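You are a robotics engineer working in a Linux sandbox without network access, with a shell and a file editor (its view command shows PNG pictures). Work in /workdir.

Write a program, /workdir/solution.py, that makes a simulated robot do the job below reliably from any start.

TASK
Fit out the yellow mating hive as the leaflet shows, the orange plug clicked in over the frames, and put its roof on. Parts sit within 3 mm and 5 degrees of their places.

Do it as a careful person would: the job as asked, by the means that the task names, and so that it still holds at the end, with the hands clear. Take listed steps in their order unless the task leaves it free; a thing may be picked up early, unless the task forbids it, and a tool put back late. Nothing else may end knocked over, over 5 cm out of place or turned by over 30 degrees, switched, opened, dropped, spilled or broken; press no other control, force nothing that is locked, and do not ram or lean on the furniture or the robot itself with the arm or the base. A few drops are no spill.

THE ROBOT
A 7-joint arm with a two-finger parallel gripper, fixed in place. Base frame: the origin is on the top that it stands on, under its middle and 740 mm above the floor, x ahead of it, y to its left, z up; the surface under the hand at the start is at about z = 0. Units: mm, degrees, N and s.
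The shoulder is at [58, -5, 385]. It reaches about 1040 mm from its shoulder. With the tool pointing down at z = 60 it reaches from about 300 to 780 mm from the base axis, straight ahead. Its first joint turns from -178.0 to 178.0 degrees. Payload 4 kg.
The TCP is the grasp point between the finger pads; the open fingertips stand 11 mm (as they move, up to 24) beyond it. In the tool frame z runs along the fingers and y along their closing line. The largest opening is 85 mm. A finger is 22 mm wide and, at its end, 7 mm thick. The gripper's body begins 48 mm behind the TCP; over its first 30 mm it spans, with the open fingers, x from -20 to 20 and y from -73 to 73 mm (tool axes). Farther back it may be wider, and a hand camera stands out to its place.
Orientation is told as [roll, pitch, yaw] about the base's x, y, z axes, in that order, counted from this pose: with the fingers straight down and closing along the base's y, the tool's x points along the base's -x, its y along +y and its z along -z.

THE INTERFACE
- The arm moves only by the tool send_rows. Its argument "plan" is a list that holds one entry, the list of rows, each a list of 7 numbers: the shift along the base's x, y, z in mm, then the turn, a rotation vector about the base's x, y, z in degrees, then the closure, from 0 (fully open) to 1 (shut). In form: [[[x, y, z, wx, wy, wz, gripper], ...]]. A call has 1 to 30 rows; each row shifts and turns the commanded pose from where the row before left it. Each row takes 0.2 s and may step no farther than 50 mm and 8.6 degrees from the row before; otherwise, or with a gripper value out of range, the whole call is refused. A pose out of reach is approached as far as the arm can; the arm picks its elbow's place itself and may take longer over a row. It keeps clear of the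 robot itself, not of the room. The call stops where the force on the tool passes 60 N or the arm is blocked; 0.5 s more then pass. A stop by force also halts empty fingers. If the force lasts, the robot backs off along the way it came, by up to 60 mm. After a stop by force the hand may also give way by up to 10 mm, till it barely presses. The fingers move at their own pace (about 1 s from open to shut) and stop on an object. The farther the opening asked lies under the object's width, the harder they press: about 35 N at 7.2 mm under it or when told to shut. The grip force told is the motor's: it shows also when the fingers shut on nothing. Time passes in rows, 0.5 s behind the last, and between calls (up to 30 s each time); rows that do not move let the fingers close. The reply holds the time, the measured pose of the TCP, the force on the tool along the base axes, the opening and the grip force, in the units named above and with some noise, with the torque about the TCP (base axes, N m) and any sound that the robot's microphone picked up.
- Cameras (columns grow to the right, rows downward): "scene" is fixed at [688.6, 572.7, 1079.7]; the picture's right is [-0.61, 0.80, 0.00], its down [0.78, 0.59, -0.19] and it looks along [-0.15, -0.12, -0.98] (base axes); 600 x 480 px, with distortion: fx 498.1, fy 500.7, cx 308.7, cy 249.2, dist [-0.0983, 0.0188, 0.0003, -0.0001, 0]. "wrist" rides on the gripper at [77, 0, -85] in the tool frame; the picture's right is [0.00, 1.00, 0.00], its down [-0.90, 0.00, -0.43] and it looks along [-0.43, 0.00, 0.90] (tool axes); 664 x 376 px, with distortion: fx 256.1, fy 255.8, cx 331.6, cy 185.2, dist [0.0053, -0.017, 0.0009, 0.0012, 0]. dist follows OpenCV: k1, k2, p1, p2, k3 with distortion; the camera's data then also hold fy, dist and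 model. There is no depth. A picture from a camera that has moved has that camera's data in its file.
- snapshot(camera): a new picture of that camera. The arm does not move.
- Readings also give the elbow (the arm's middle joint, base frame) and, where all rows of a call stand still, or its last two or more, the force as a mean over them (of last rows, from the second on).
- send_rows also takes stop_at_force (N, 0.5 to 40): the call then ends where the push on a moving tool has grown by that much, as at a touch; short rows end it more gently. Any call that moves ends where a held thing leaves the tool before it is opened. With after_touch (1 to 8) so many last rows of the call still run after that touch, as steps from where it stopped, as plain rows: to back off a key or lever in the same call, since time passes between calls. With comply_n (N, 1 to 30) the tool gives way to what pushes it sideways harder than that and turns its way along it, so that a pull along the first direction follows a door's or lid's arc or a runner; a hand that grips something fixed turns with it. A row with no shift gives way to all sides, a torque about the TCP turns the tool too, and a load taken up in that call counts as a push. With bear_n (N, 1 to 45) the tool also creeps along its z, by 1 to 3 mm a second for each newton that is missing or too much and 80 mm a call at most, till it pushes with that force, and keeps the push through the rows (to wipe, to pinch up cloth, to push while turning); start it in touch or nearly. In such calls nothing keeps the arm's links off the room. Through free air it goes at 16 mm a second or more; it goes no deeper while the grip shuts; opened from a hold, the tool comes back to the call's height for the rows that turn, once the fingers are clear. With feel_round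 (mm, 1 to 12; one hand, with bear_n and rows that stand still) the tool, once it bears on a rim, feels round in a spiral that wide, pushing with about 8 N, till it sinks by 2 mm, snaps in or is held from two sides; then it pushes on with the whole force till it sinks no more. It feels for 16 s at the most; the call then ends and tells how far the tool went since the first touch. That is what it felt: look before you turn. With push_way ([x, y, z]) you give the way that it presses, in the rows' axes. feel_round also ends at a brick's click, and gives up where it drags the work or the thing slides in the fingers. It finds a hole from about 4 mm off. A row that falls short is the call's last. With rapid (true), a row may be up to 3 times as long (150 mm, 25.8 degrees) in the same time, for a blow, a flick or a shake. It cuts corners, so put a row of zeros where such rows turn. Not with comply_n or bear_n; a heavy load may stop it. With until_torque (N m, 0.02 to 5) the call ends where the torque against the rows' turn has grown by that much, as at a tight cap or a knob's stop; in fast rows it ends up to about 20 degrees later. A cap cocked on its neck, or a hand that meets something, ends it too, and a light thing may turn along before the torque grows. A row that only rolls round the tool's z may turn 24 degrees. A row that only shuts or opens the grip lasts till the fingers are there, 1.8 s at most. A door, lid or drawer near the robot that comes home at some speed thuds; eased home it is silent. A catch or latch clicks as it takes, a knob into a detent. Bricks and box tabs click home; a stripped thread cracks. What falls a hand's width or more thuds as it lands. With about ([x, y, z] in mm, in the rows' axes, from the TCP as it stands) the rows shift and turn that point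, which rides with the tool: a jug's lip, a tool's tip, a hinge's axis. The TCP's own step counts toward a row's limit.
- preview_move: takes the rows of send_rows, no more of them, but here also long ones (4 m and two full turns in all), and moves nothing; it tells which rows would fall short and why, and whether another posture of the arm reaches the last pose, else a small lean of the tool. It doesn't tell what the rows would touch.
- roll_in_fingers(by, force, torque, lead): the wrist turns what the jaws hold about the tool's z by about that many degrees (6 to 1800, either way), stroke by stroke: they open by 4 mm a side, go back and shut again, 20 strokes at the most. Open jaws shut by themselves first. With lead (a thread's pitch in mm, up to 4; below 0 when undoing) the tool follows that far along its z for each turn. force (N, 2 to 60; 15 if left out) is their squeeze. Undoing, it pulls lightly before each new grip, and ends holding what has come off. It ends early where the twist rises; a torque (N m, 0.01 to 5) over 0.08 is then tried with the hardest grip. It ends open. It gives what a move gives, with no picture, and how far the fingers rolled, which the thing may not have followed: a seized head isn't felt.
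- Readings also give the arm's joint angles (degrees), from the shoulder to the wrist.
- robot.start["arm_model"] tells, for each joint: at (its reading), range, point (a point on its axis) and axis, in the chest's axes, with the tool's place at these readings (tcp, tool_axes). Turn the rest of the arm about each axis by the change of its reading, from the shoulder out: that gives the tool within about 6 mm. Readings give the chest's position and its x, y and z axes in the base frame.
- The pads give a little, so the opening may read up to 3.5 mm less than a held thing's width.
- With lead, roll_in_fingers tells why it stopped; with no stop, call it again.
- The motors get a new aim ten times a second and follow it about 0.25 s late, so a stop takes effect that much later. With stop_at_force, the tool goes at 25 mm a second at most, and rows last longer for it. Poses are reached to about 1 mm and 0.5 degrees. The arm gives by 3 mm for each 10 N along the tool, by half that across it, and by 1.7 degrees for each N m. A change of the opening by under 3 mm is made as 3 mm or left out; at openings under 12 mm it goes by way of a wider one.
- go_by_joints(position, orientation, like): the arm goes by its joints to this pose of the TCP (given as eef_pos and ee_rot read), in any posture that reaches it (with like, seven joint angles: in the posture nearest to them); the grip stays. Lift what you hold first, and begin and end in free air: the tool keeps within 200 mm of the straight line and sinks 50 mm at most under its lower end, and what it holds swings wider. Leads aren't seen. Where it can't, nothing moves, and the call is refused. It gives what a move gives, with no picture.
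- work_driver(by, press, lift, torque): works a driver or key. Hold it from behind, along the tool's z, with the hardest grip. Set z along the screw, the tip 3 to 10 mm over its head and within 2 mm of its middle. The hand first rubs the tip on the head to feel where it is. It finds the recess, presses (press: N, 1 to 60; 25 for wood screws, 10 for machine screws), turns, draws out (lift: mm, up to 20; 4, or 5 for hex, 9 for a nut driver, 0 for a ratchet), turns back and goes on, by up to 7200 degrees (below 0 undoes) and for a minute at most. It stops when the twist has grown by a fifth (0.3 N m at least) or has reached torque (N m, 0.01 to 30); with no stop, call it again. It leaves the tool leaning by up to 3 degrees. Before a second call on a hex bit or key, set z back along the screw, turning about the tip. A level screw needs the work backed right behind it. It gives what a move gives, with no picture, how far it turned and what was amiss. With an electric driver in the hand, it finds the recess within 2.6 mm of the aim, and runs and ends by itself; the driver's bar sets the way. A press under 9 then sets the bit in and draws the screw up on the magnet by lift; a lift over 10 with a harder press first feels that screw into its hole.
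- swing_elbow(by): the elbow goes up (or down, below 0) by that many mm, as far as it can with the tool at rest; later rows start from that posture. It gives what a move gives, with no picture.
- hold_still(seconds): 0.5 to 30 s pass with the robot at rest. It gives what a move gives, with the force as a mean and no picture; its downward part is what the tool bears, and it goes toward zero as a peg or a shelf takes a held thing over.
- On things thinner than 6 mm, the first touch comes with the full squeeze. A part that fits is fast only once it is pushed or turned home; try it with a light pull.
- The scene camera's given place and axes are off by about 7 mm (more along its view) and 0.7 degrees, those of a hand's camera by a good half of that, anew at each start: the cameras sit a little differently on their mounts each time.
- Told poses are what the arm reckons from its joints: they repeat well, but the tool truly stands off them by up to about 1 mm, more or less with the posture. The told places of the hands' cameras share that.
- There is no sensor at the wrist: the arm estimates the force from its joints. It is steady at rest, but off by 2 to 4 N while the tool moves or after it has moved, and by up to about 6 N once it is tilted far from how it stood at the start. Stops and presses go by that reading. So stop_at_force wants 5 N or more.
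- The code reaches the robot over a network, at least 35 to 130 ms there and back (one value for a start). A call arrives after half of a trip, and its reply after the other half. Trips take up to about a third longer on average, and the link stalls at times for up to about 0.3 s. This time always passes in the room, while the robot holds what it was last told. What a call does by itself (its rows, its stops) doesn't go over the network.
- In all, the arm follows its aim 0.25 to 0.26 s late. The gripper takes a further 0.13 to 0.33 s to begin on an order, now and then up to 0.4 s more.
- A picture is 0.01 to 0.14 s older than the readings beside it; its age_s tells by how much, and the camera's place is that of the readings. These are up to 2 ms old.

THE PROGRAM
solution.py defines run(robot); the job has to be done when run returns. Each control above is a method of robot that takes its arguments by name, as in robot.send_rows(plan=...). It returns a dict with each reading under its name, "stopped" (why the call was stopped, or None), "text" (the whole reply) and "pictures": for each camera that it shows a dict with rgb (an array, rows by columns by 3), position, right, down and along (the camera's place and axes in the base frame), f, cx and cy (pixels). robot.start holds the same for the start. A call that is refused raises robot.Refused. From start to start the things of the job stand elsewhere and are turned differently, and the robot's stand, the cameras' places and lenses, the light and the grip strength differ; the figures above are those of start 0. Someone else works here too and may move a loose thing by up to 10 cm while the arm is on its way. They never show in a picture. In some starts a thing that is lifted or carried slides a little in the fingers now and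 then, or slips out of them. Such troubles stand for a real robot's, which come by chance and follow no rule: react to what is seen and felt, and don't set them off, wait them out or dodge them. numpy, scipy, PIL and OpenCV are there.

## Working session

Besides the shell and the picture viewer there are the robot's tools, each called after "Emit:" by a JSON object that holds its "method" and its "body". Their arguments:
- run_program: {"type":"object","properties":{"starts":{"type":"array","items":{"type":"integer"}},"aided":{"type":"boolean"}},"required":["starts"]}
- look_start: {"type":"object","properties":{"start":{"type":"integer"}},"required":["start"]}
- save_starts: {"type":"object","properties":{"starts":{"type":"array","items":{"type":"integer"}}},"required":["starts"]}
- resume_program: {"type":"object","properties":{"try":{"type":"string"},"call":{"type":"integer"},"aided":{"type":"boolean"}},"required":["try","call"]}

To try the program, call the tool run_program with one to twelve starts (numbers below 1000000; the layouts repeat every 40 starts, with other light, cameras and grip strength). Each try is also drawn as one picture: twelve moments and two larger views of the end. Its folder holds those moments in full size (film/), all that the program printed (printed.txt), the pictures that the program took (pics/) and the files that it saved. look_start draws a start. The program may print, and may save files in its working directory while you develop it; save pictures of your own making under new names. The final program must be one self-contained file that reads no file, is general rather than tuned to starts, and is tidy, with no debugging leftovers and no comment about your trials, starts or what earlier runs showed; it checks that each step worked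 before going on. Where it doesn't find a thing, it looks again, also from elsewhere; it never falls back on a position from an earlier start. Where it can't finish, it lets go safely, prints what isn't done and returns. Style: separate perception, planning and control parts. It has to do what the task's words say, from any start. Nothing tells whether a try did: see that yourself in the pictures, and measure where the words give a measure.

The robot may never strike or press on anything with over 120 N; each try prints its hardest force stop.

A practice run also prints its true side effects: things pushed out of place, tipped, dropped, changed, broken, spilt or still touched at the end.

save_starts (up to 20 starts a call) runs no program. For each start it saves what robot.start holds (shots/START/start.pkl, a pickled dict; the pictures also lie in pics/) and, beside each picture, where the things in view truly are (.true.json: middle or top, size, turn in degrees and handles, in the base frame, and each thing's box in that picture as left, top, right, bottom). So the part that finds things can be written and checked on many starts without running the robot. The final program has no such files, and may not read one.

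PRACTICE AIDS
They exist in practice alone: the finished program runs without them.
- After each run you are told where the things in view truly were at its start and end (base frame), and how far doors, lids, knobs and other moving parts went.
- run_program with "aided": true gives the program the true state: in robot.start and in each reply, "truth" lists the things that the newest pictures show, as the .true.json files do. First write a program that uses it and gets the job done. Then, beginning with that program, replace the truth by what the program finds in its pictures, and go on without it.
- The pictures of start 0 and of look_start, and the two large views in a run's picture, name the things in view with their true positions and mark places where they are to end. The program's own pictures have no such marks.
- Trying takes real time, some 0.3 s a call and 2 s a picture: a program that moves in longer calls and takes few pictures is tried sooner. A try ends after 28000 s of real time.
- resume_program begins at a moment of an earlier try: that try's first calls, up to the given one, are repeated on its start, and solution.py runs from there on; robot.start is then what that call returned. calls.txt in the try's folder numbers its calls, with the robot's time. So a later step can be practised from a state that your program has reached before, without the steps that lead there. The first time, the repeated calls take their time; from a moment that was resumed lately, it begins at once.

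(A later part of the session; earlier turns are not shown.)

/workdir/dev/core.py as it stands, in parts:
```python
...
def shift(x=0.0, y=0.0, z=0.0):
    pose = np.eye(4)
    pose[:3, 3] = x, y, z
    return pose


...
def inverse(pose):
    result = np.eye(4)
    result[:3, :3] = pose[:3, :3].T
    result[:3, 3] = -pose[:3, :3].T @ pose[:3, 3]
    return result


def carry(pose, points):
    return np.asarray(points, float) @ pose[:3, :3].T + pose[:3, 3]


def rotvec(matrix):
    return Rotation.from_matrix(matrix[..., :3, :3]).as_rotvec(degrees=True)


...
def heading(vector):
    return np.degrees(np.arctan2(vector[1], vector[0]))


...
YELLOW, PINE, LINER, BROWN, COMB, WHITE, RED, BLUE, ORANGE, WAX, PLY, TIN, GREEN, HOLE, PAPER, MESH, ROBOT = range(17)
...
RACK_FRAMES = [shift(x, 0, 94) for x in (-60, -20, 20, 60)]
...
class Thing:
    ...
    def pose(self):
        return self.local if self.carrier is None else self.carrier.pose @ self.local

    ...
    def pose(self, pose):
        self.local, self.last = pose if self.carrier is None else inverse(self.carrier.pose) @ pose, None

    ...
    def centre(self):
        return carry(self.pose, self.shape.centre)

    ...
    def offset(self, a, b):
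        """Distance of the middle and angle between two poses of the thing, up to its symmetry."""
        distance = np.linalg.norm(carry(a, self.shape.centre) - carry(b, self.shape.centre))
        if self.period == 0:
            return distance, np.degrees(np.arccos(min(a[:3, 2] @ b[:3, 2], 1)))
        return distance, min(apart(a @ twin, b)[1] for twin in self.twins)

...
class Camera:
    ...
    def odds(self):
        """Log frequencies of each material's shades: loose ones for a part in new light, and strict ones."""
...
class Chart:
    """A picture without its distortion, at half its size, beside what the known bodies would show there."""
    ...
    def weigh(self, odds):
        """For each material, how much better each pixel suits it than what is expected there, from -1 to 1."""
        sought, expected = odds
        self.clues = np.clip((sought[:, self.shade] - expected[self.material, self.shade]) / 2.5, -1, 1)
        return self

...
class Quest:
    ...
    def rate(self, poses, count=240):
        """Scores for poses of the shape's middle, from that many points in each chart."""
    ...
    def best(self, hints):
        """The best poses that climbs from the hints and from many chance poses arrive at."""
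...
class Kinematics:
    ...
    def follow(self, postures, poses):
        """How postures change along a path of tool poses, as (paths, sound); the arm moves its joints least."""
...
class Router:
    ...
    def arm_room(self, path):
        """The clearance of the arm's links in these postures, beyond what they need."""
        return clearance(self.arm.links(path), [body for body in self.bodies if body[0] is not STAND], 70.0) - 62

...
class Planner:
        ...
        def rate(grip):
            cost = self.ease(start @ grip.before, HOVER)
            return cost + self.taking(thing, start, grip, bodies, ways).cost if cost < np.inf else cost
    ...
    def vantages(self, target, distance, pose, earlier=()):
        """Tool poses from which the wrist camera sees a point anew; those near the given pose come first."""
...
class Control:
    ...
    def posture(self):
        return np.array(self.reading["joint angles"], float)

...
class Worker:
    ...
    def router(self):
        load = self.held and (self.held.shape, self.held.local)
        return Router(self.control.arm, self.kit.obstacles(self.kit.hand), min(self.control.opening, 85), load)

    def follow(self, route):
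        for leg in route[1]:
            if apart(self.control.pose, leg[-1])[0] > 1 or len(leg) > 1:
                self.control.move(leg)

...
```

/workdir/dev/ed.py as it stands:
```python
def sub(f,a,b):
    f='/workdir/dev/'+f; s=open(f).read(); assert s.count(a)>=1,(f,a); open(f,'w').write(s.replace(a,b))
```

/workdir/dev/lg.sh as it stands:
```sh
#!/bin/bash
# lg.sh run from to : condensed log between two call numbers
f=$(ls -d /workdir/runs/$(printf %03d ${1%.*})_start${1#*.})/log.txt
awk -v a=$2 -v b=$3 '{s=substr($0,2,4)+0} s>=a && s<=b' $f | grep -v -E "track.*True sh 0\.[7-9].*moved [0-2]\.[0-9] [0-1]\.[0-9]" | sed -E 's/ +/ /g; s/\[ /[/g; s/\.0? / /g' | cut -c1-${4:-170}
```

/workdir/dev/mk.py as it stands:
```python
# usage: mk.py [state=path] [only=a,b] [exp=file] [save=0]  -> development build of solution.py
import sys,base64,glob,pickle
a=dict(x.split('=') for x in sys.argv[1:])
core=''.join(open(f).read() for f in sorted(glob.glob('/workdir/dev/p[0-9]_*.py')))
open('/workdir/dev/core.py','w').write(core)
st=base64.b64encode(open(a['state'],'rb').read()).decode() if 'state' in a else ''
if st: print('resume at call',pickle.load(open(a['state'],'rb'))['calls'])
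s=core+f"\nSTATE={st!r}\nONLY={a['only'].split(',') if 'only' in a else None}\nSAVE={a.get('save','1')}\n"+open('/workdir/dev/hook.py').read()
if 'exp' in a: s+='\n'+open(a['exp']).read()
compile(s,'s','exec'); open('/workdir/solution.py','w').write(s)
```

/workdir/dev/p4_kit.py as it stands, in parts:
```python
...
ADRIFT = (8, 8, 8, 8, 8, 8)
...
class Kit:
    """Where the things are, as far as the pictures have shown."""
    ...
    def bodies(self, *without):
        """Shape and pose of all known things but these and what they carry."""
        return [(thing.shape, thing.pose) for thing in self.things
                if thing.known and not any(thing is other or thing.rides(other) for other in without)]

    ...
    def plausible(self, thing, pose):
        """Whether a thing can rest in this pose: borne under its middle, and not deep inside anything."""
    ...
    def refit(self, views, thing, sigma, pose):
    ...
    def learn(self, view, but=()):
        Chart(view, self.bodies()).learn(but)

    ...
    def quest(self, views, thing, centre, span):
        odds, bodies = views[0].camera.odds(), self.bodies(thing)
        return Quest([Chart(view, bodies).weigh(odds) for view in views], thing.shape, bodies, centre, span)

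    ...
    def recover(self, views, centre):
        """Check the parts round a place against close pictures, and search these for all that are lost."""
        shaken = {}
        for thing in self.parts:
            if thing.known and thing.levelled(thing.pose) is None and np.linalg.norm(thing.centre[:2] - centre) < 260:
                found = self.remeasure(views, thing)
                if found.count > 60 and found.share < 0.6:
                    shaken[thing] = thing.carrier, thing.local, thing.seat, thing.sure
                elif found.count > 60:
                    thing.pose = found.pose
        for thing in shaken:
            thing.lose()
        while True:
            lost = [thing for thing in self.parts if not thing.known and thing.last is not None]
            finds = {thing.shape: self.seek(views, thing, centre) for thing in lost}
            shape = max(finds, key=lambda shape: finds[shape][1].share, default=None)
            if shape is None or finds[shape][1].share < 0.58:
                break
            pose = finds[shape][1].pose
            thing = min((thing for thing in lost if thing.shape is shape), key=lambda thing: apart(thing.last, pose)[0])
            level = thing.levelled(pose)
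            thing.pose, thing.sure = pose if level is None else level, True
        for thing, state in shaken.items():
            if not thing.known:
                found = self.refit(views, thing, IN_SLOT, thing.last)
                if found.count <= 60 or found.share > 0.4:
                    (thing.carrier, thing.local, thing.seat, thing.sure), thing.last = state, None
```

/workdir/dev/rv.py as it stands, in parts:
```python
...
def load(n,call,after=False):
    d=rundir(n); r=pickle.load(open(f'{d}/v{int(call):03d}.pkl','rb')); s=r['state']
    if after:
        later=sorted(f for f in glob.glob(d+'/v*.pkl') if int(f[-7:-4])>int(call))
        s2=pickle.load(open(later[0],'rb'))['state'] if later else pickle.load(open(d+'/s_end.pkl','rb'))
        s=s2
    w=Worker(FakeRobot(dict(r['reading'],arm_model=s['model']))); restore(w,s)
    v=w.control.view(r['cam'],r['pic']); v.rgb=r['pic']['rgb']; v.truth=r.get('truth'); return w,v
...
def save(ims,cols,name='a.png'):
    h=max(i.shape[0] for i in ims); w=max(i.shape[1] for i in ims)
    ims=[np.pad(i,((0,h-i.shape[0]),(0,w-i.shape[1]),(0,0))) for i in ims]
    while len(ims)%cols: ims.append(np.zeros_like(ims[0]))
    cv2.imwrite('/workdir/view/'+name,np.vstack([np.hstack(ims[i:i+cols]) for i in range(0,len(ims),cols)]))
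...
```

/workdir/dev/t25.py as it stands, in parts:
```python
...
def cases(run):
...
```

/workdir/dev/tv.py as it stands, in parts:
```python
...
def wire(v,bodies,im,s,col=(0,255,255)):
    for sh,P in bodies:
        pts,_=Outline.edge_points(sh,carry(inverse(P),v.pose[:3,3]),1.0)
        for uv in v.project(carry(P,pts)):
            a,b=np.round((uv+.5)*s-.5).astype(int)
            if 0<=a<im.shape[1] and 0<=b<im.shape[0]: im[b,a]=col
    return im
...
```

View /workdir/view/a.png

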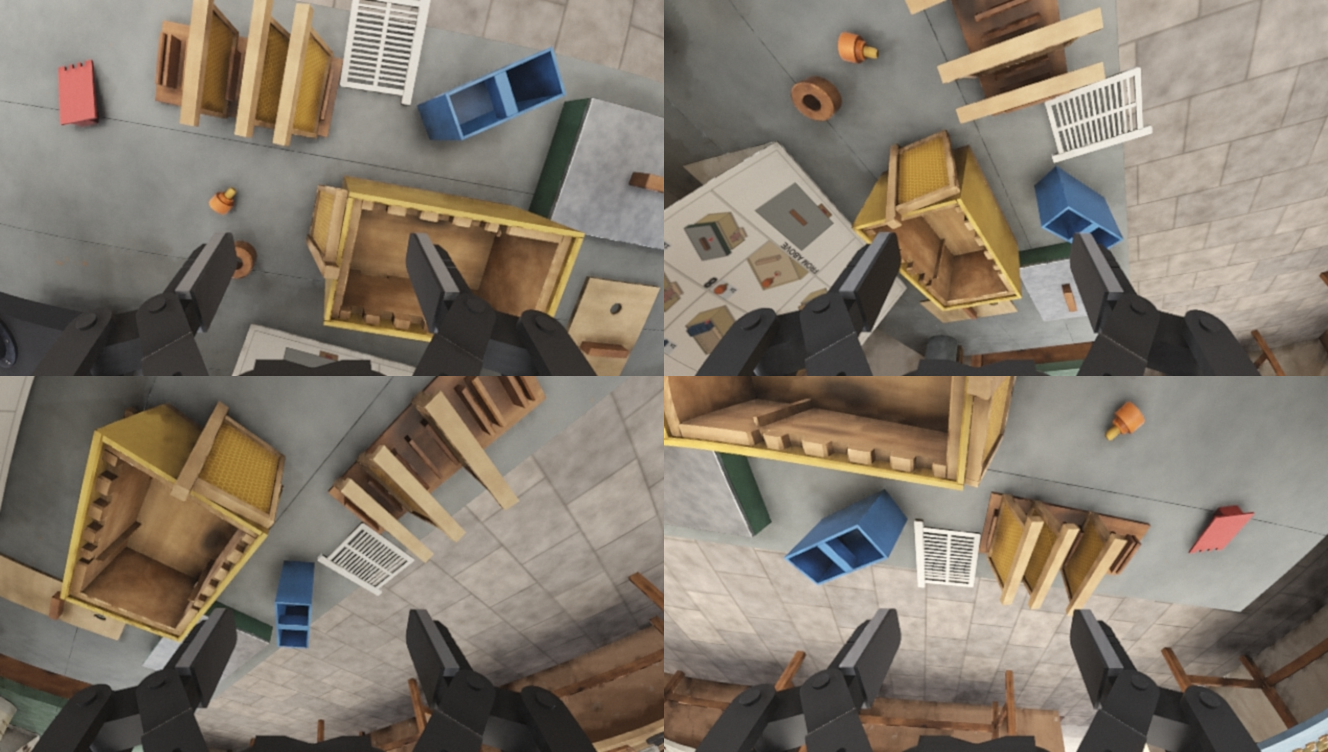

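```bash
cd /workdir/dev; export OMP_NUM_THREADS=1; cat > t35.py <<'E'
from t25 import *
for w,t,vs,last in cases('18.9'):
    if t.name!='frame 3': continue
    k=w.kit; wr=[v for v in vs if v.tool is not None]; t.last=last
    for v in wr: Chart(v,k.bodies()).learn((LINER,YELLOW))
    c=carry(last,t.shape.centre)[:2]
    k.recover(wr,c)
    print('hive',k.hive.centre,[x['centre'] for x in vs[0].truth if 'hive' in x['name']])
    q=k.quest(wr,t,c,260); P=q.best(t.hints); n=0; tried=[]
    for p in P:
        if any(np.less(t.offset(p,o),(12,15)).all() for o in tried): continue
        tried.append(p)
        f=k.refit(wr,t,ADRIFT,p)
        print(carry(p,t.shape.centre).round(0), q.rate(p[None]@shift(*t.shape.centre)).round(2), '->',carry(f.pose,t.shape.centre).round(0),round(f.share,2),f.count,k.plausible(t,f.pose),q.rate(f.pose[None]@shift(*t.shape.centre)).round(2))
        if len(tried)>11: break
    ims=[]
    for v in wr[:4]:
        ch=Chart(v,k.bodies(t)).weigh(v.camera.odds()); e=ch.clues[np.unique(t.shape.material)].max(0).reshape(ch.size[::-1])
        im=cv2.resize(v.rgb[:,:,::-1],None,fx=.5,fy=.5,interpolation=cv2.INTER_AREA)
        ims+=[np.dstack([((e+1)*127).astype(np.uint8)]*3),wire(v,[(t.shape,tried[0])],im,.5,(255,0,255))]
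    save(ims,4,'a.png')
E
python t35.py
```

```text
hive [480.15 352.54  56.95] [[480.0, 353.0, 57.0], [762.0, 508.0, 31.0]]
[343. 389.  60.] [0.18] -> [342. 390.  60.] 0.73 881.0 True [0.18]
[337. 391.  73.] [0.11] -> [339. 391.  66.] 0.44 983.0 False [0.08]
[341. 393.  78.] [0.08] -> [343. 393.  75.] 0.5 1009.0 False [0.08]
[339. 389.  67.] [0.07] -> [340. 391.  63.] 0.38 878.0 False [0.09]
[342. 384.  46.] [0.07] -> [342. 380.  43.] 0.35 777.0 False [0.05]
[341. 378.  65.] [0.07] -> [342. 379.  59.] 0.37 833.0 False [0.02]
[339. 390.  62.] [0.06] -> [342. 389.  58.] 0.37 855.0 False [0.04]
[341. 376.  48.] [0.06] -> [340. 377.  50.] 0.39 937.0 True [0.06]
[344. 398.  44.] [0.06] -> [342. 399.  47.] 0.28 893.0 True [0.04]
[338. 392.  69.] [0.06] -> [340. 393.  66.] 0.26 859.0 False [0.]
[339. 381.  44.] [0.05] -> [336. 377.  40.] 0.18 764.0 False [-0.09]
[344. 380.  46.] [0.05] -> [341. 377.  50.] 0.33 846.0 False [0.01]
```

View /workdir/view/a.png

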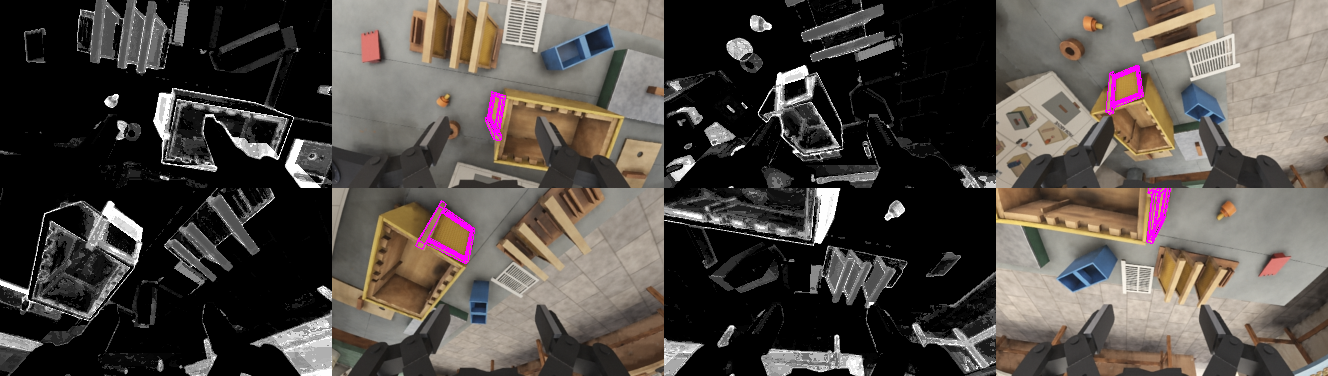

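```bash
cd /workdir/dev; export OMP_NUM_THREADS=1; cat > t35.py <<'E'
from t25 import *
for w,t,vs,last in cases('18.9'):
    if t.name!='frame 3': continue
    k=w.kit; wr=[v for v in vs if v.tool is not None]; t.last=last
    for v in wr: Chart(v,k.bodies()).learn((LINER,YELLOW))
    c=carry(last,t.shape.centre)[:2]
    s0,r0=Kit.seek,Kit.remeasure
    def seek(s,views,th,ce):
        r=s0(s,views,th,ce); print('seek',th.name,r[0],r[1].share,r[1].count,r[1].pose is not None and carry(r[1].pose,th.shape.centre).round(0)); return r
    def rem(s,views,th):
        r=r0(s,views,th); print('rem',th.name,round(r.share,2),r.count,carry(r.pose,th.shape.centre).round(0)); return r
    Kit.seek,Kit.remeasure=seek,rem
    k.recover(wr,c)
    for x in k.frames: print(x.name, x.known and x.centre.round(0), x.carrier and x.carrier.name)
    break
E
python t35.py
```

```text
rem frame 1 0.15 689.0 [308. 542.  51.]
rem frame 2 0.49 711.0 [277. 540.  54.]
rem frame 4 0.81 533.0 [189. 544.  51.]
seek frame 1 4.236000112578465 0.7264405000927437 753.0 [256. 542.  50.]
seek frame 2 4.236000112578465 0.7264405000927437 753.0 [256. 542.  50.]
seek frame 3 4.236418483916421 0.7237418973944197 756.0 [256. 542.  50.]
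seek frame 1 4.471488533705447 0.7296096722525309 875.0 [342. 390.  60.]
seek frame 3 4.646520306544827 0.8604783669361858 651.0 [297. 540.  50.]
seek frame 3 4.459017597848004 0.7265615079789057 881.0 [342. 390.  60.]
frame 1 [297. 540.  50.] None
frame 2 [256. 542.  50.] None
frame 3 [342. 390.  60.] None
frame 4 [189. 544.  51.] rack
```

```bash
cd /workdir/dev; export OMP_NUM_THREADS=1; cat > t35.py <<'E'
from t25 import *
s0,r0=Kit.seek,Kit.remeasure
def seek(s,views,th,ce):
    r=s0(s,views,th,ce); print('seek',th.name,round(r[0],2),round(r[1].share,2),r[1].count,r[1].pose is not None and carry(r[1].pose,th.shape.centre).round(0)); return r
def rem(s,views,th):
    r=r0(s,views,th); print('rem',th.name,round(r.share,2),r.count,carry(r.pose,th.shape.centre).round(0)); return r
Kit.seek,Kit.remeasure=seek,rem
for w,t,vs,last in cases('18.9'):
    k=w.kit; wr=[v for v in vs if v.tool is not None]; t.last=last
    for v in wr: Chart(v,k.bodies()).learn((LINER,YELLOW))
    c=carry(last,t.shape.centre)[:2]
    k.recover(wr,c)
    for x in k.frames: print(x.name, x.known and x.centre.round(0), x.carrier and x.carrier.name)
    if t.name=='frame 3': break
E
python t35.py | tail -16
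```

```text
frame 2 [269. 541.  51.] rack
frame 3 [229. 543.  51.] rack
frame 4 [189. 544.  51.] rack
rem frame 1 0.13 632.0 [310. 539.  51.]
rem frame 2 0.49 700.0 [277. 540.  54.]
rem frame 4 0.81 533.0 [189. 544.  51.]
seek frame 1 4.24 0.72 760.0 [256. 542.  50.]
seek frame 2 4.24 0.72 760.0 [256. 542.  50.]
seek frame 3 4.22 0.72 754.0 [256. 542.  50.]
seek frame 1 4.43 0.72 879.0 [342. 390.  60.]
seek frame 3 4.47 0.73 879.0 [342. 390.  60.]
seek frame 3 0.0 0.0 0 False
frame 1 [342. 390.  60.] None
frame 2 [256. 542.  50.] None
frame 3 False None
frame 4 [189. 544.  51.] rack
```

```bash
cd /workdir/dev; export OMP_NUM_THREADS=1; cat > t35.py <<'E'
from t25 import *
for w,t,vs,last in cases('18.9'):
    if t.name!='frame 3': continue
    k=w.kit; wr=[v for v in vs if v.tool is not None]; t.last=last
    for v in wr: Chart(v,k.bodies()).learn((LINER,YELLOW))
    c=carry(last,t.shape.centre)[:2]
    k.recover(wr,c)
    for x,s in zip(k.frames,RACK_FRAMES):
        r=inverse(k.rack.pose@s)@x.pose
        print(x.name, r[:3,3].round(1), rotvec(r).round(1), r[:3,2].round(2), 'foot', carry(r,(0,0,-86)).round(1))
    break
E
python t35.py | tail -16
```

```text
frame 1 [27.   0.5 -3.4] [ 30.1  -0.  177.3] [ 0.33 -0.    0.94] foot [ -1.3   0.6 -84.5]
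frame 2 [27.1 -0.2 -3.6] [-0.1 19.  -0.2] [0.33 0.   0.95] foot [ -0.8  -0.2 -84.9]
frame 3 [-118.1  191.8  -26.4] [-12.7 110.6 132. ] [-0.03  0.98  0.17] foot [-115.5  107.1  -41.2]
frame 4 [ 0.3 -0.1  0.1] [ 0.1  0.2 -0.2] [ 0. -0.  1.] foot [ -0.   -0.  -85.9]
```

```bash
cd /workdir/dev; export OMP_NUM_THREADS=1; python - <<'E'
from ed import sub
sub('p4_kit.py','''            finds = {thing.shape: self.seek(views, thing, centre) for thing in lost}
''','''            finds = {shape: self.seek(views, thing, centre) for shape, thing in {t.shape: t for t in lost}.items()}
''')
E
python mk.py; time python t25.py a 18.7 18.9 18.10 18.11
```

```text
18.7 frame 1 5s [('frame 1', array([ 0.51, -0.07, -0.3 ]))] LOST []
18.7 frame 3 3s [('frame 3', array([-0.07, -0.23,  0.23])), ('frame 4', array([-1.12, -0.44,  0.57]))] LOST []
18.7 gate 3s [('frame 2', array([-0.27, -0.77,  0.19])), ('frame 4', array([-0.89, -0.57,  0.03])), ('gate', array([-0.04, -0.42, -0.37]))] LOST []
18.9 excluder 3s [('excluder', array([-0.37,  0.06, -0.12]))] LOST []
18.9 frame 3 6s [('frame 1', array([ 0.04, -0.4 ,  0.49])), ('frame 2', array([ 0.04, -0.13,  0.56])), ('frame 3', array([0.1 , 0.25, 0.07]))] LOST []
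18.9 feeder 3s [('feeder', array([ 0.28, -0.67, -0.39]))] LOST []
18.9 crown board 3s [('crown board', array([-0.54, -0.43, -0.87]))] LOST []
18.10 excluder 3s [('excluder', array([-0.23,  0.09,  0.18]))] LOST []
18.10 frame 1 5s [('frame 1', array([0.31, 0.84, 1.16]))] LOST []
18.10 frame 3 4s [('frame 3', array([-0.4 ,  0.27,  1.16]))] LOST []
18.10 plug 4s [('plug', array([-0.18, -0.06, -0.14]))] LOST []
18.10 crown board 2s [('crown board', array([-0.62,  0.11,  0.  ]))] LOST []
18.11 crown board 1s [('crown board', array([-0.25,  0.13,  0.34]))] LOST []
real	0m52.380s
user	0m50.628s
sys	0m1.805s
```

Emit:
{"method": "run_program", "body": {"starts": [38,8,3,12], "aided": true}}

```text
start 38: the program ran to its end; ended at 936 s after 651 calls; force stops 0; side effects: none; picture: runs/020_start38/film.png
truly, at the start (base frame, mm): yellow mating hive middle [510.0, 508.0, 57.0], turned -78.0 degrees; little comb frame middle [252.0, 518.0, 51.0], turned 170.0 degrees; little comb frame middle [213.0, 525.0, 51.0], turned 170.0 degrees; little comb frame middle [173.0, 532.0, 51.0], turned 170.0 degrees; little comb frame middle [134.0, 539.0, 51.0], turned 170.0 degrees; white queen excluder middle [96.0, 545.0, 55.0], turned 170.0 degrees; red entrance gate middle [1.0, 287.0, 3.0], turned 105.0 degrees; blue bee feeder middle [355.0, 277.0, 45.0], turned -114.0 degrees; plywood crown board middle [773.0, 235.0, 12.0], turned -37.0 degrees; tin hive roof middle [785.0, 529.0, 31.0], turned -3.0 degrees; orange cell plug middle [247.0, 395.0, 14.0], turned 127.0 degrees; wooden plug rest middle [180.0, 295.0, 12.0], turned 180.0 degrees; hive leaflet middle [393.0, 71.0, 133.0], turned 172.0 degrees; slotted frame holder middle [157.0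, 534.0, 15.0], turned 170.0 degrees
truly, at the end (base frame, mm): yellow mating hive middle [484.0, 482.0, 57.0], turned -55.0 degrees; red entrance gate middle [396.0, 485.0, 52.0], turned -55.0 degrees; plywood crown board middle [496.0, 491.0, 120.0], turned -55.0 degrees; tin hive roof middle [483.0, 350.0, 105.0], turned 91.0 degrees; orange cell plug middle [456.0, 548.0, 113.0], turned -77.0 degrees; slotted frame holder middle [157.0, 534.0, 15.0], turned 170.0 degrees; wooden plug rest middle [180.0, 295.0, 12.0], turned 180.0 degrees
[ 19   35s]  > shunt gate
[507  714s] TROUBLE the arm cannot change its posture (it found no way there; nothing moved)
[600  844s] TROUBLE the hive is not to be seen under the roof
[606  852s]  > hunt roof
[637  913s]  > hunt hive
[651  936s]  g
    x = getattr(a[0], 'thing', a[0]); _log(' >', n, getattr(x, 'name', ''), show=n in ('hunt', 'shunt', 'free')); return f(self, *a)
                                                                                                                         ~^^^^^^^^^^
  File "solution.py", line 2099, in hunt
    kit.spot(self.visit(site, 430), thing, (site[:2], 380))
             ~~~~~~~~~~^^^^^^^^^^^
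  File "solution.py", line 2006, in visit
    poses = self.planner.vantages(target, distance, self.control.pose, [view.tool for view in earlier])
  File "solution.py", line 1764, in vantages
    bodies, options, gaze = self.kit.obstacles(self.kit.hand), [], unit(np.array([-0.25, 0, 1]))
                            ~~~~~~~~~~~~~~~~~~^^^^^^^^^^^^^^^
  File "solution.py", line 1020, in obstacles
    mirrored = np.cross(top, self.hive.centre)[2] < 0
                             ^^^^^^^^^^^^^^^^
  File "solution.py", line 363, in centre
    return carry(self.pose, self.shape.centre)
  File "solution.py", line 43, in carry
    return np.asarray(points, float) @ pose[:3, :3].T + pose[:3, 3]
                                       ~~~~^^^^^^^^
TypeError: 'NoneType' object is not subscriptable

[651  936s] END cpu 134 shots 112

start 8: the program ran to its end; ended at 766 s after 528 calls; force stops 0; side effects: none; picture: runs/020_start8/film.png
truly, at the start (base frame, mm): yellow mating hive middle [558.0, 419.0, 57.0], turned -7.0 degrees; little comb frame middle [345.0, 491.0, 51.0], turned 177.0 degrees; little comb frame middle [305.0, 493.0, 51.0], turned 177.0 degrees; little comb frame middle [265.0, 496.0, 51.0], turned 177.0 degrees; little comb frame middle [225.0, 498.0, 51.0], turned 177.0 degrees; white queen excluder middle [187.0, 500.0, 55.0], turned 177.0 degrees; red entrance gate middle [132.0, 252.0, 3.0], turned 70.0 degrees; blue bee feeder middle [299.0, 351.0, 45.0], turned 82.0 degrees; plywood crown board middle [907.0, 199.0, 12.0], turned -97.0 degrees; tin hive roof middle [843.0, 484.0, 31.0], turned 177.0 degrees; orange cell plug middle [421.0, 254.0, 14.0], turned 127.0 degrees; hive leaflet middle [468.0, 36.0, 133.0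], turned -163.0 degrees; wooden plug rest middle [280.0, 245.0, 12.0], turned 180.0 degrees; slotted frame holder middle [249.0, 497.0, 15.0], turned 177.0 degrees
truly, at the end (base frame, mm): yellow mating hive middle [558.0, 419.0, 57.0], turned -7.0 degrees; tin hive roof middle [559.0, 433.0, 133.0], turned 173.0 degrees; slotted frame holder middle [249.0, 497.0, 15.0], turned 177.0 degrees; wooden plug rest middle [280.0, 245.0, 12.0], turned 180.0 degrees; hive leaflet middle [468.0, 36.0, 133.0], turned -163.0 degrees
[434  614s] TROUBLE the arm did not get through (stopped in row 9: the arm was blocked; the commanded pose is now the measured one)
[440  631s]  > hunt roof
[466  664s] TROUBLE the arm did not get through (stopped in row 9: the arm was blocked; the commanded pose is now the measured one)
[528  766s] END cpu 81 shots 85

start 3: the program ran to its end; ended at 669 s after 501 calls; force stops 0; side effects: none; picture: runs/020_start3/film.png
truly, at the start (base frame, mm): yellow mating hive middle [557.0, -77.0, 57.0], turned 0.0 degrees; little comb frame middle [542.0, 184.0, 51.0], turned 135.0 degrees; little comb frame middle [514.0, 213.0, 51.0], turned 135.0 degrees; little comb frame middle [486.0, 241.0, 51.0], turned 135.0 degrees; little comb frame middle [458.0, 270.0, 51.0], turned 135.0 degrees; white queen excluder middle [431.0, 296.0, 55.0], turned 135.0 degrees; red entrance gate middle [643.0, 160.0, 3.0], turned -49.0 degrees; blue bee feeder middle [207.0, 316.0, 45.0], turned 92.0 degrees; plywood crown board middle [731.0, -412.0, 12.0], turned -135.0 degrees; tin hive roof middle [859.0, -193.0, 31.0], turned 135.0 degrees; orange cell plug middle [331.0, 178.0, 14.0], turned -77.0 degrees; hive leaflet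 middle [290.0, -234.0, 133.0], turned 138.0 degrees; wooden plug rest middle [301.0, 46.0, 12.0], turned 135.0 degrees
truly, at the end (base frame, mm): yellow mating hive middle [557.0, -77.0, 57.0], turned 0.0 degrees; tin hive roof middle [557.0, -61.0, 133.0], turned -180.0 degrees; hive leaflet middle [290.0, -234.0, 133.0], turned 138.0 degrees; wooden plug rest middle [301.0, 46.0, 12.0], turned 135.0 degrees; slotted frame holder middle [475.0, 253.0, 15.0], turned 135.0 degrees
[225  308s] TROUBLE it slipped out of the fingers
[228  310s]  > hunt frame 2
[501  669s] END cpu 82 shots 84

start 12: the program ran to its end; ended at 104 s after 96 calls; force stops 0; side effects: none; picture: runs/020_start12/film.png
truly, at the start (base frame, mm): yellow mating hive middle [480.0, 381.0, 57.0], turned 12.0 degrees; little comb frame middle [296.0, 554.0, 51.0], turned -178.0 degrees; little comb frame middle [256.0, 553.0, 51.0], turned -178.0 degrees; little comb frame middle [216.0, 552.0, 51.0], turned -178.0 degrees; little comb frame middle [176.0, 551.0, 51.0], turned -178.0 degrees; white queen excluder middle [138.0, 549.0, 55.0], turned -178.0 degrees; red entrance gate middle [-25.0, 485.0, 3.0], turned 88.0 degrees; blue bee feeder middle [296.0, 321.0, 45.0], turned 179.0 degrees; plywood crown board middle [772.0, 194.0, 12.0], turned -68.0 degrees; tin hive roof middle [811.0, 531.0, 31.0], turned -174.0 degrees; orange cell plug middle [116.0, 320.0, 14.0], turned -95.0 degrees; slotted frame holder middle [200.0, 551.0, 15.0], turned -178.0 degrees; wooden plug rest middle [230.0, 295.0, 12.0], turned 180.0 degrees
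truly, at the end (base frame, mm): yellow mating hive middle [480.0, 381.0, 57.0], turned 12.0 degrees; little comb frame middle [296.0, 554.0, 51.0], turned -178.0 degrees; little comb frame middle [256.0, 553.0, 51.0], turned -178.0 degrees; little comb frame middle [216.0, 552.0, 51.0], turned -178.0 degrees; little comb frame middle [176.0, 551.0, 51.0], turned -178.0 degrees; white queen excluder middle [138.0, 549.0, 55.0], turned -178.0 degrees; red entrance gate middle [-25.0, 485.0, 3.0], turned 88.0 degrees; blue bee feeder middle [296.0, 321.0, 45.0], turned 179.0 degrees; plywood crown board middle [772.0, 194.0, 12.0], turned -68.0 degrees; tin hive roof middle [811.0, 531.0, 31.0], turned -174.0 degrees; orange cell plug middle [116.0, 320.0, 14.0], turned -95.0 degrees; hive leaflet middle [383.0, 84.0, 133.0], turned 170.0 degrees; wooden plug rest middle [230.0, 295.0, 12.0], turned 180.0 degrees
[ 18   30s] TROUBLE the arm cannot change its posture (it found no way there; nothing moved)
[ 22   32s] TROUBLE the arm cannot change its posture (it found no way there; nothing moved)
[ 26   35s] TROUBLE the arm cannot change its posture (it found no way there; nothing moved)
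[ 30   39s] TROUBLE the arm cannot change its posture (it found no way there; nothing moved)
[ 34   43s] TROUBLE the arm cannot change its posture (it found no way there; nothing moved)
[ 38   47s] TROUBLE the arm cannot change its posture (it found no way there; nothing moved)
[ 42   50s] TROUBLE the arm cannot change its posture (it found no way there; nothing moved)
[ 46   54s] TROUBLE the arm cannot change its posture (it found no way there; nothing moved)
[ 50   58s] TROUBLE the arm cannot change its posture (it found no way there; nothing moved)
[ 54   62s] TROUBLE the arm cannot change its posture (it found no way there; nothing moved)
[ 58   66s] TROUBLE the arm cannot change its posture (it found no way there; nothing moved)
[ 62   70s] TROUBLE the arm cannot change its posture (it found no way there; nothing moved)
[ 66   74s] TROUBLE the arm cannot change its posture (it found no way there; nothing moved)
[ 70   78s] TROUBLE the arm cannot change its posture (it found no way there; nothing moved)
[ 74   81s] TROUBLE the arm cannot change its posture (it found no way there; nothing moved)
[ 78   85s] TROUBLE the arm cannot change its posture (it found no way there; nothing moved)
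[ 82   89s] TROUBLE the arm cannot change its posture (it found no way there; nothing moved)
[ 86   93s] TROUBLE the arm cannot change its posture (it found no way there; nothing moved)
[ 90   97s] TROUBLE the arm cannot change its posture (it found no way there; nothing moved)
[ 94  100s] TROUBLE the arm cannot change its posture (it found no way there; nothing moved)
Stopped: the arm cannot change its posture (it found no way there; nothing moved). Not done: gate, feeder, excluder, frame 1, frame 2, frame 3, frame 4, check of the inside, crown board, plug, roof.
[ 96  104s] END cpu 47 shots 25
```

```bash
cd /workdir/dev; ./lg.sh 20.12 0 26; echo; ./lg.sh 20.38 485 651 200
```

```text
[0 0s] == survey cpu 0
[2 1s] find hive S sh 0.86 n 331 [480.7 397.1 57 ] (1.8s)
[2 1s] find feeder S sh 0.80 n 92 [297.7 336.7 45 ] 
[2 1s] find crown board S sh 0.92 n 189 [767.5 215.2 12 ] 
[2 1s] find rack S sh 0.87 n 540 [201.5 564.1 15 ] (2.1s)
[2 1s] find roof S sh 0.84 n 255 [804.8 546.8 31 ] 
[2 1s] find leaflet S sh 0.82 n 206 [388.8 125 131.9] 
[2 1s] find gate S sh 0.80 n 50 [-22.1 497.4 3.7] 
[2 1s] find plug S sh 0.67 n 30 [119.1 332.8 11.5] 
[2 1s] find plug rest S sh 0.85 n 38 [232.7 311.2 12 ] 
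[5 12s] sight_hive 0.96 
[9 18s] sight_hive 0.90 
[12 22s] sight_hive 0.89 
[12 22s] calibrate True[0.97, -9.14, -7.96, 0.24, -0.28, 0.26] [-3.51, -0.6, -4.69, -0.13, -0.09, 0.22] 
[14 24s] == gate cpu 10
[16 26s] > inspect gate
[18 30s] TROUBLE the arm cannot change its posture (it found no way there; nothing moved)
[21 32s] > inspect gate
[22 32s] TROUBLE the arm cannot change its posture (it found no way there; nothing moved)
[25 35s] > inspect gate
[26 35s] TROUBLE the arm cannot change its posture (it found no way there; nothing moved)

[486 678s] > inspect roof
[490 685s] find roof W sh 0.97 n 345 [784.7 528.7 30.7] 
[490 685s] plan roof cost 4.2 w18 gc0.8 tw0 open 36/30 way [0 0 1.] tilt 50->50 entry 45 
[490 685s] > pinch roof
[502 704s] set_opening width 18 F [-1.3, 1.1, 1.4] 
[503 707s] > insert roof
[507 714s] TROUBLE the arm cannot change its posture (it found no way there; nothing moved)
[508 715s] > lay_down 
[512 723s] gauge roof True pick 0 sh 0.94 dpart [-0.1 0.4 0 0.2 -0.1 0.1] in hive [133.4 259.2 29.2 -0.1 -0.5 -128 ] TRUE[0.3 -0 0.3] 
[522 736s] > inspect roof
[525 740s] find roof W sh 0.97 n 336 [785.2 528.4 30.8] 
[525 740s] plan roof cost 4.7 w18 gc2.2 tw12 open 78/30 way [0 0 1.] tilt 45->45 entry 45 
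[525 740s] > pinch roof
[528 746s] swing [0.3 0.5 1.3 -0 -2.5 -0.8 2 ]
[540 769s] set_opening width 18 F [0.5, -1.0, 3.9] 
[541 771s] > insert roof
[546 782s] gauge roof True pick 0 sh 0.92 dpart [-0.2 -0.3 0.7 -0.2 -0.1 0.1] in hive [-0.7 -129.8 147.9 0.1 0.1 -0 ] TRUE[1.6 -1.2 1 ] 
[546 782s] track hive W None sh 0.00 n 0 moved 0 0 TRUE[0.8 0.7 -0.3] 
[553 790s] track hive W None sh 0.00 n 0 moved 0 0 TRUE[0.8 0.7 -0.3] 
[558 795s] gauge roof True pick 0 sh 0.92 dpart [-0.2 -0 -0.1 0 -0 0 ] in hive [-0.9 -129.2 147 0.1 0.3 -0 ] TRUE[1.2 -1.6 0.9] 
[558 795s] track hive W None sh 0.00 n 0 moved 0 0 TRUE[0.8 0.7 -0.3] 
[565 804s] track hive W None sh 0.00 n 0 moved 0 0 TRUE[0.8 0.7 -0.3] 
[570 809s] gauge roof True pick 0 sh 0.92 dpart [-0.1 -0 -0 0 -0 -0 ] in hive [-1.4 -129.2 147.6 0.2 0.4 0.1] TRUE[1.5 -1 0.3] 
[570 809s] track hive W None sh 0.00 n 0 moved 0 0 TRUE[0.8 0.7 -0.3] 
[577 817s] track hive W None sh 0.00 n 0 moved 0 0 TRUE[0.8 0.7 -0.3] 
[582 823s] gauge roof True pick 0 sh 0.92 dpart [-0.1 -0 -0.1 0 -0 0 ] in hive [-0.7 -129 147.2 0.4 0.1 -0.1] TRUE[1.1 -1.6 0.7] 
[582 823s] track hive W None sh 0.00 n 0 moved 0 0 TRUE[0.8 0.7 -0.3] 
[589 831s] track hive W None sh 0.00 n 0 moved 0 0 TRUE[0.8 0.7 -0.3] 
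[594 836s] gauge roof True pick 0 sh 0.91 dpart [-0.1 0.1 0.1 -0 0 0 ] in hive [-0.7 -129.7 147.5 0.1 0.2 0.2] TRUE[1.4 -1.2 0.5] 
[594 836s] track hive W None sh 0.00 n 0 moved 0 0 TRUE[0.8 0.7 -0.3] 
[600 844s] track hive W None sh 0.00 n 0 moved 0 0 TRUE[0.8 0.7 -0.3] 
[600 844s] TROUBLE the hive is not to be seen under the roof
[601 845s] > lay_down 
[602 845s] ! send_rows {'stop_at_force': 6} stopped in row 4: touch [] F [3.1, -5.1, -3.6] z 211.4
[603 851s] > doubt roof
[604 852s] feel off [-0.2 2.8 1.4 0.3 -0.2 0 ] slack 154 
[606 852s] > hunt roof
[606 852s] > examine 
[607 855s] feel off [-0.5 3.4 1.4 0.6 -0.1 0.2] slack 100 
[609 856s] feel off [-0.2 3.3 1.5 0.7 -0.1 0.1] slack 100 
[612 858s] track hive W None sh 0.41 n 448 moved 0 0 TRUE[0.8 0.7 -0.3] (1.6s)
[612 858s] track leaflet W None sh 0.00 n 0 moved 0 0 TRUE[-1.7 -20 1 ] 
[612 858s] track plug rest W True sh 0.52 n 32 moved 3.6 0 TRUE[-64.5 -192.5 -0 ] 
[614 869s] feel off [0.1 3.6 2.9 0.1 0.7 -0 ] slack 110 
[616 870s] feel off [0.3 3.5 2.9 0.1 0.7 0.1] slack 110 
[619 872s] track hive W True sh 0.51 n 280 moved 0.5 0.2 TRUE[0.4 0.5 0 ] 
[619 872s] track plug rest W None sh 0.44 n 21 moved 0 0 TRUE[-64.5 -192.5 -0 ] 
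[620 878s] feel off [-0.4 3.7 3.2 -0.5 -0.5 0.3] slack 100 
[622 879s] feel off [-0.3 3.7 3.3 -0.5 -0.5 0.2] slack 100 
[625 881s] track hive W False sh 0.27 n 370 moved 0 0 TRUE[0.4 0.5 0 ] 
[625 881s] track rack W None sh 0.00 n 0 moved 0 0 
[625 881s] track plug rest W None sh 0.00 n 0 moved 0 0 TRUE[-64.5 -192.5 -0 ] 
[625 881s] seek gate none (2.6s)
[625 881s] seek crown board sh 0.49 n 1080 at [495.5 491.5 119.2] up [-0.0, 0.0, 1.0] TRUE[0.5 -0.5 0.8] (4.7s)
[625 881s] seek roof sh 0.82 n 1512 at [483.4 350 104.7] up [-0.46, 0.22, 0.86] TRUE[-0.4 0 0.3] (3.7s)
[625 881s] seek gate none 
[625 881s] seek crown board sh 0.86 n 534 at [495.6 491.6 118.9] up [0.0, 0.0, 1.0] TRUE[0.4 -0.6 1.1] (2.2s)
[625 881s] seek gate none 
[625 881s] > inspect hive
[626 901s] feel off [-0.3 3.3 2.3 -0.9 -0.3 -0.1] slack 51 
[628 903s] feel off [-0.2 3.1 2.5 -0.8 -0.2 -0 ] slack 51 
[631 905s] find hive W sh 0.38 n 361 [453.3 525.9 57.2] 
[632 910s] feel off [0.2 2.6 2.1 -0.5 0.3 0.2] slack 198 
[634 912s] feel off [0.2 2.9 2.3 -0.5 0.3 0.2] slack 198 
[637 913s] find hive W sh 0.51 n 256 [472 498.6 56.9] 
[637 913s] > hunt hive
[639 915s] find hive S sh 0.82 n 173 [483.4 481.4 57 ] (6.9s)
[639 915s] > inspect hive
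[640 925s] feel off [0.4 2.8 2 -0.4 0.2 0.1] slack 48 
[642 926s] feel off [0.3 2.8 2.3 -0.3 0.2 0.1] slack 48 
[645 928s] find hive W sh 0.00 n 0 NONE 
[646 932s] feel off [-0.1 3.4 2 -0.4 -0.3 0 ] slack 92 
[648 934s] feel off [0 3.4 2.2 -0.4 -0.3 -0.1] slack 92 
[651 936s] find hive W sh 0.22 n 414 [478.1 472.2 57 ] 
[651 936s] g
[651 936s] END cpu 134 shots 112
```

```bash
cd /workdir/dev; ./lg.sh 20.8 410 528 200; sed -n 1,30p ../runs/020_start12/calls.txt | cut -c1-220
```

```text
[411 576s] ! send_rows {} ['heard: snap'] F [-3.8, -0.7, 23.7] z 153.6
[413 581s] > verify crown board
[416 583s] == roof cpu 63
[418 584s] > inspect roof
[421 591s] find roof W sh 0.97 n 353 [842.5 482.9 30.8] 
[421 591s] plan roof cost 4.7 w18 gc2.4 tw12 open 78/30 way [0 0 1.] tilt 50->50 entry 45 
[421 591s] > pinch roof
[433 611s] set_opening width 18 F [-0.4, 2.2, 1.7] 
[434 611s] ! send_rows {} stopped in row 9: the arm was blocked [] F [1.4, 1.9, -2.0] z 107.5
[434 614s] TROUBLE the arm did not get through (stopped in row 9: the arm was blocked; the commanded pose is now the measured one)
[435 619s] feel off [1.8 2 7.2 0.1 -0.1 0 ] slack 27 
[435 619s] > lay_down 
[436 619s] ! send_rows {'stop_at_force': 6} stopped in row 11: touch [] F [0.0, 3.7, -0.8] z 73.0
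[437 628s] > doubt roof
[440 631s] > hunt roof
[440 631s] > examine 
[444 636s] track rack W None sh 0.00 n 0 moved 0 0 
[444 636s] track leaflet W None sh 0.00 n 0 moved 0 0 
[444 636s] track plug rest W None sh 0.00 n 0 moved 0 0 
[448 638s] track hive W True sh 0.68 n 206 moved 0.1 0.1 TRUE[0.4 0.5 -0.1] 
[448 638s] track rack W None sh 0.00 n 0 moved 0 0 
[448 638s] track leaflet W None sh 0.00 n 0 moved 0 0 
[448 638s] track plug rest W None sh 0.00 n 0 moved 0 0 
[452 641s] track hive W True sh 0.68 n 208 moved 0.1 0 TRUE[0.4 0.4 -0.1] 
[452 641s] track rack W None sh 0.00 n 0 moved 0 0 
[452 641s] track leaflet W None sh 0.00 n 0 moved 0 0 
[452 641s] track plug rest W None sh 0.00 n 0 moved 0 0 
[452 641s] seek roof sh 0.98 n 1145 at [838.1 478.4 31.3] up [0.01, 0.0, 1.0] TRUE[-0.1 1.6 -0.3] (2.5s)
[452 641s] plan roof cost 5.1 w18 gc1 tw0 open 36/30 way [0 0 1.] tilt 35->35 entry 45 (1.9s)
[452 641s] > pinch roof
[465 661s] set_opening width 18 F [1.1, 1.8, 3.4] 
[466 661s] ! send_rows {} stopped in row 9: the arm was blocked [] F [0.8, 1.4, -1.7] z 100.6
[466 664s] TROUBLE the arm did not get through (stopped in row 9: the arm was blocked; the commanded pose is now the measured one)
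[467 670s] > lay_down 
[468 672s] feel off [0.7 0.7 5 -0 -0.6 0.1] slack 0 
[472 677s] gauge roof True pick 0 sh 0.95 dpart [-3.1 0.8 0 0.7 3 -0.2] in hive [274.3 78 30.8 4.9 -0.9 -164.1] TRUE[-0.1 0.4 1.1] 
[484 694s] > inspect roof
[489 700s] find roof W sh 0.97 n 333 [836.1 478.1 30.9] 
[489 700s] plan roof cost 6.5 w18 gc0.9 tw0 open 36/30 way [0 0 1.] tilt 45->45 entry 45 (1.6s)
[489 700s] > pinch roof
[502 717s] set_opening width 18 F [-0.3, 1.8, 0.5] 
[504 721s] > insert roof
[509 731s] gauge roof True pick 0 sh 0.75 dpart [0 -0.5 -1.5 -0.5 -0 -0 ] in hive [0.3 -129.6 145.8 -0.2 0.1 0.1] TRUE[-0.3 1.1 1.1] 
[516 747s] gauge roof True pick 0 sh 0.72 dpart [-0.2 -0 -0.2 -0 -0 0.1] in hive [-1.1 -0.3 137.4 -0.4 0.1 0.2] TRUE[-0.2 0.3 0.6] 
[516 747s] track hive W None sh 0.00 n 0 moved 0 0 TRUE[0.5 1.2 0 ] 
[523 758s] gauge roof True pick 0 sh 0.77 dpart [-0.5 -0.1 0.1 -0.1 0.4 -0.1] in hive [-0 -0.7 101.3 -0.5 0.1 0 ] TRUE[0.7 0.8 0.7] 
[523 758s] track hive W None sh 0.00 n 0 moved 0 0 TRUE[0.5 1.2 0 ] 
[525 763s] > verify roof
[527 764s] track hive W None sh 0.00 n 0 moved 0 0 TRUE[0.5 1.2 0 ] 
[528 766s] END cpu 81 shots 85
1 1.4 s send_rows
2 1.5 s snapshot
3 11.4 s send_rows
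4 12.3 s send_rows
5 12.4 s snapshot
6 15.9 s send_rows
7 16.7 s send_rows
8 17.6 s send_rows
9 17.7 s snapshot
10 21.3 s send_rows
11 22.2 s send_rows
12 22.3 s snapshot
13 24.4 s send_rows
14 24.5 s snapshot
15 25.7 s send_rows
16 25.8 s snapshot
17 29.8 s send_rows
18 30.7 s send_rows
19 31.6 s send_rows
20 31.7 s snapshot
21 34.5 s send_rows
22 35.3 s send_rows
23 35.5 s snapshot
24 38.2 s send_rows
25 39.0 s send_rows
26 39.2 s snapshot
27 42.0 s send_rows
28 42.9 s send_rows
29 43.0 s snapshot
30 45.8 s send_rows
```

```bash
cd /workdir/dev; export OMP_NUM_THREADS=1; sed -n 1,40p rv.py | cut -c1-220; cat > t36.py <<'E'
from rv import *
w,v=load('20.12',16); k=w.kit; c=w.control; arm=c.arm
print(c.posture, c.pose[:3,3], arm.low, arm.high)
t=k.gate; poses=w.planner.vantages(t.centre,170+t.shape.radius,c.pose,[]); r=w.router()
print(len(poses))
for p in poses[:10]:
    ways=list(itertools.islice(r.ways(c.pose,p),6)); out=[]
    for legs in ways:
        ps=sum(legs,[]); paths,sound=arm.follow(c.posture[None],ps)
        out.append((len(ps),paths.shape[1],bool(sound[0]),round(r.arm_room(paths[0])),paths[0,-1].round(0).tolist() if not sound[0] else ''))
    print(p[:3,3].round(0),p[:3,2].round(2),round(heading(p[:3,0])),out[:2])
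E
python t36.py
```

```text
# replay helpers: saved snapshots of a try
from tv import *
import os,zlib
def rundir(n):
    a=str(n).split('.'); return glob.glob(f'/workdir/runs/{int(a[0]):03d}_start'+(a[1] if len(a)>1 else '*'))[0]
class FakeRobot:
    def __init__(s,r): s.start=r
def load(n,call,after=False):
    d=rundir(n); r=pickle.load(open(f'{d}/v{int(call):03d}.pkl','rb')); s=r['state']
    if after:
        later=sorted(f for f in glob.glob(d+'/v*.pkl') if int(f[-7:-4])>int(call))
        s2=pickle.load(open(later[0],'rb'))['state'] if later else pickle.load(open(d+'/s_end.pkl','rb'))
        s=s2
    w=Worker(FakeRobot(dict(r['reading'],arm_model=s['model']))); restore(w,s)
    v=w.control.view(r['cam'],r['pic']); v.rgb=r['pic']['rgb']; v.truth=r.get('truth'); return w,v
def restore(w,s):
    k=w.kit; allt=k.things+[k.hand]
    if len(s['things'])<len(k.things): allt=k.things[:len(s['things'])]+[k.hand]
    for t,(l,c,*m) in zip(k.things,s['things']): t.local,t.carrier=l,None if c is None else allt[c]; t.sure,t.last=m or (True,None)
    k.bench=s['bench']
    for t,x in zip(k.things,s.get('seats',[t.seat if t.carrier is k.rack else None for t in k.things])): t.seat=x
    for n,(e,g,*c) in s['cams'].items(): m=w.control.cameras[n]; m.error[:]=e; m.greys=g; m.calibrated=c[0] if c else e.any(); m.correct()
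    [setattr(allt[i],'hints',p) for i,p in s.get('hints',{}).items()]; [w.control.cameras[n].palette.__setitem__(slice(None),np.frombuffer(zlib.decompress(p),np.float16).reshape((-1,)+SHADES)) for n,p in s.get('pal',{}).
def thing_of(k,name): return k.frames[int(name[-1])-1] if name[-1].isdigit() else getattr(k,name)
def where(t): return t.centre if t.known else carry(t.last,t.shape.centre)
def crop(v,im,point,half,s):
    u=(v.project(np.array(point,float))+.5)*s; h=int(half*s); im=np.pad(im,((h,h),(h,h),(0,0)))
    a,b=np.clip(u.astype(int),0,np.array(im.shape[1::-1])-2*h); return im[b:b+2*h,a:a+2*h]
def save(ims,cols,name='a.png'):
    h=max(i.shape[0] for i in ims); w=max(i.shape[1] for i in ims)
    ims=[np.pad(i,((0,h-i.shape[0]),(0,w-i.shape[1]),(0,0))) for i in ims]
    while len(ims)%cols: ims.append(np.zeros_like(ims[0]))
    cv2.imwrite('/workdir/view/'+name,np.vstack([np.hstack(ims[i:i+cols]) for i in range(0,len(ims),cols)]))
if __name__=='__main__':
    # rv.py run scale cols thing|- half calls...   (suffix a: state after, r: raw)
    n,s,cols,name,half=sys.argv[1],float(sys.argv[2]),int(sys.argv[3]),sys.argv[4],int(sys.argv[5]); ims=[]
    for c in sys.argv[6:]:
        if ':' in c: n,c=c.split(':')
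        w,v=load(n,c.rstrip('argt'),'a' in c)
        if 'g' in c: print(c,w.kit.gauge(v,w.held),w.held.local[:3,3])
[ 60.7  47.3  35.5  80.2 -28.9  61.8  39.8] [474.4 367.9 205.6] [-175. -126. -175.    2. -175. -117. -175.] [175. 126. 175. 145. 175. 117. 175.]
76
[-34. 463. 131.] [-0. -0. -1.] 60 [(19, 20, True, -75, ''), (51, 29, False, 8, [65.0, 44.0, -15.0, 91.0, 15.0, 47.0, 172.0])]
[-50. 435. 121.] [ 0.13  0.22 -0.97] 60 [(25, 26, True, -83, ''), (51, 31, False, 8, [71.0, 41.0, -19.0, 102.0, 18.0, 48.0, 173.0])]
[-65. 447. 121.] [ 0.2   0.17 -0.97] 40 [(25, 26, True, -83, ''), (48, 31, False, 8, [76.0, 44.0, -19.0, 98.0, 18.0, 51.0, 171.0])]
[-40. 468. 131.] [-0. -0. -1.] 40 [(19, 20, True, -83, ''), (48, 29, False, 8, [67.0, 44.0, -16.0, 91.0, 15.0, 46.0, 170.0])]
[-26. 460. 131.] [-0. -0. -1.] 80 [(19, 20, True, -62, ''), (48, 30, False, -48, [116.0, 65.0, 76.0, 95.0, -66.0, 75.0, -174.0])]
[-32. 428. 121.] [ 0.04  0.25 -0.97] 80 [(24, 25, True, -69, ''), (48, 31, False, -77, [126.0, 65.0, 79.0, 110.0, -68.0, 81.0, -177.0])]
[-75. 464. 121.] [ 0.24  0.09 -0.97] 20 [(24, 25, True, -86, ''), (45, 32, False, 8, [81.0, 47.0, -21.0, 93.0, 20.0, 55.0, 174.0])]
[-45. 475. 131.] [-0. -0. -1.] 20 [(19, 20, True, -79, ''), (45, 30, False, 8, [70.0, 45.0, -18.0, 91.0, 17.0, 46.0, 173.0])]
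[-18. 460. 131.] [ 0. -0. -1.] 100 [(19, 20, True, -48, ''), (45, 30, False, -55, [118.0, 66.0, 76.0, 96.0, -66.0, 75.0, -176.0])]
[-87. 429. 102.] [ 0.38  0.32 -0.87] 40 [(29, 30, True, -81, ''), (48, 34, False, 8, [87.0, 47.0, -23.0, 102.0, 24.0, 57.0, 172.0])]
```

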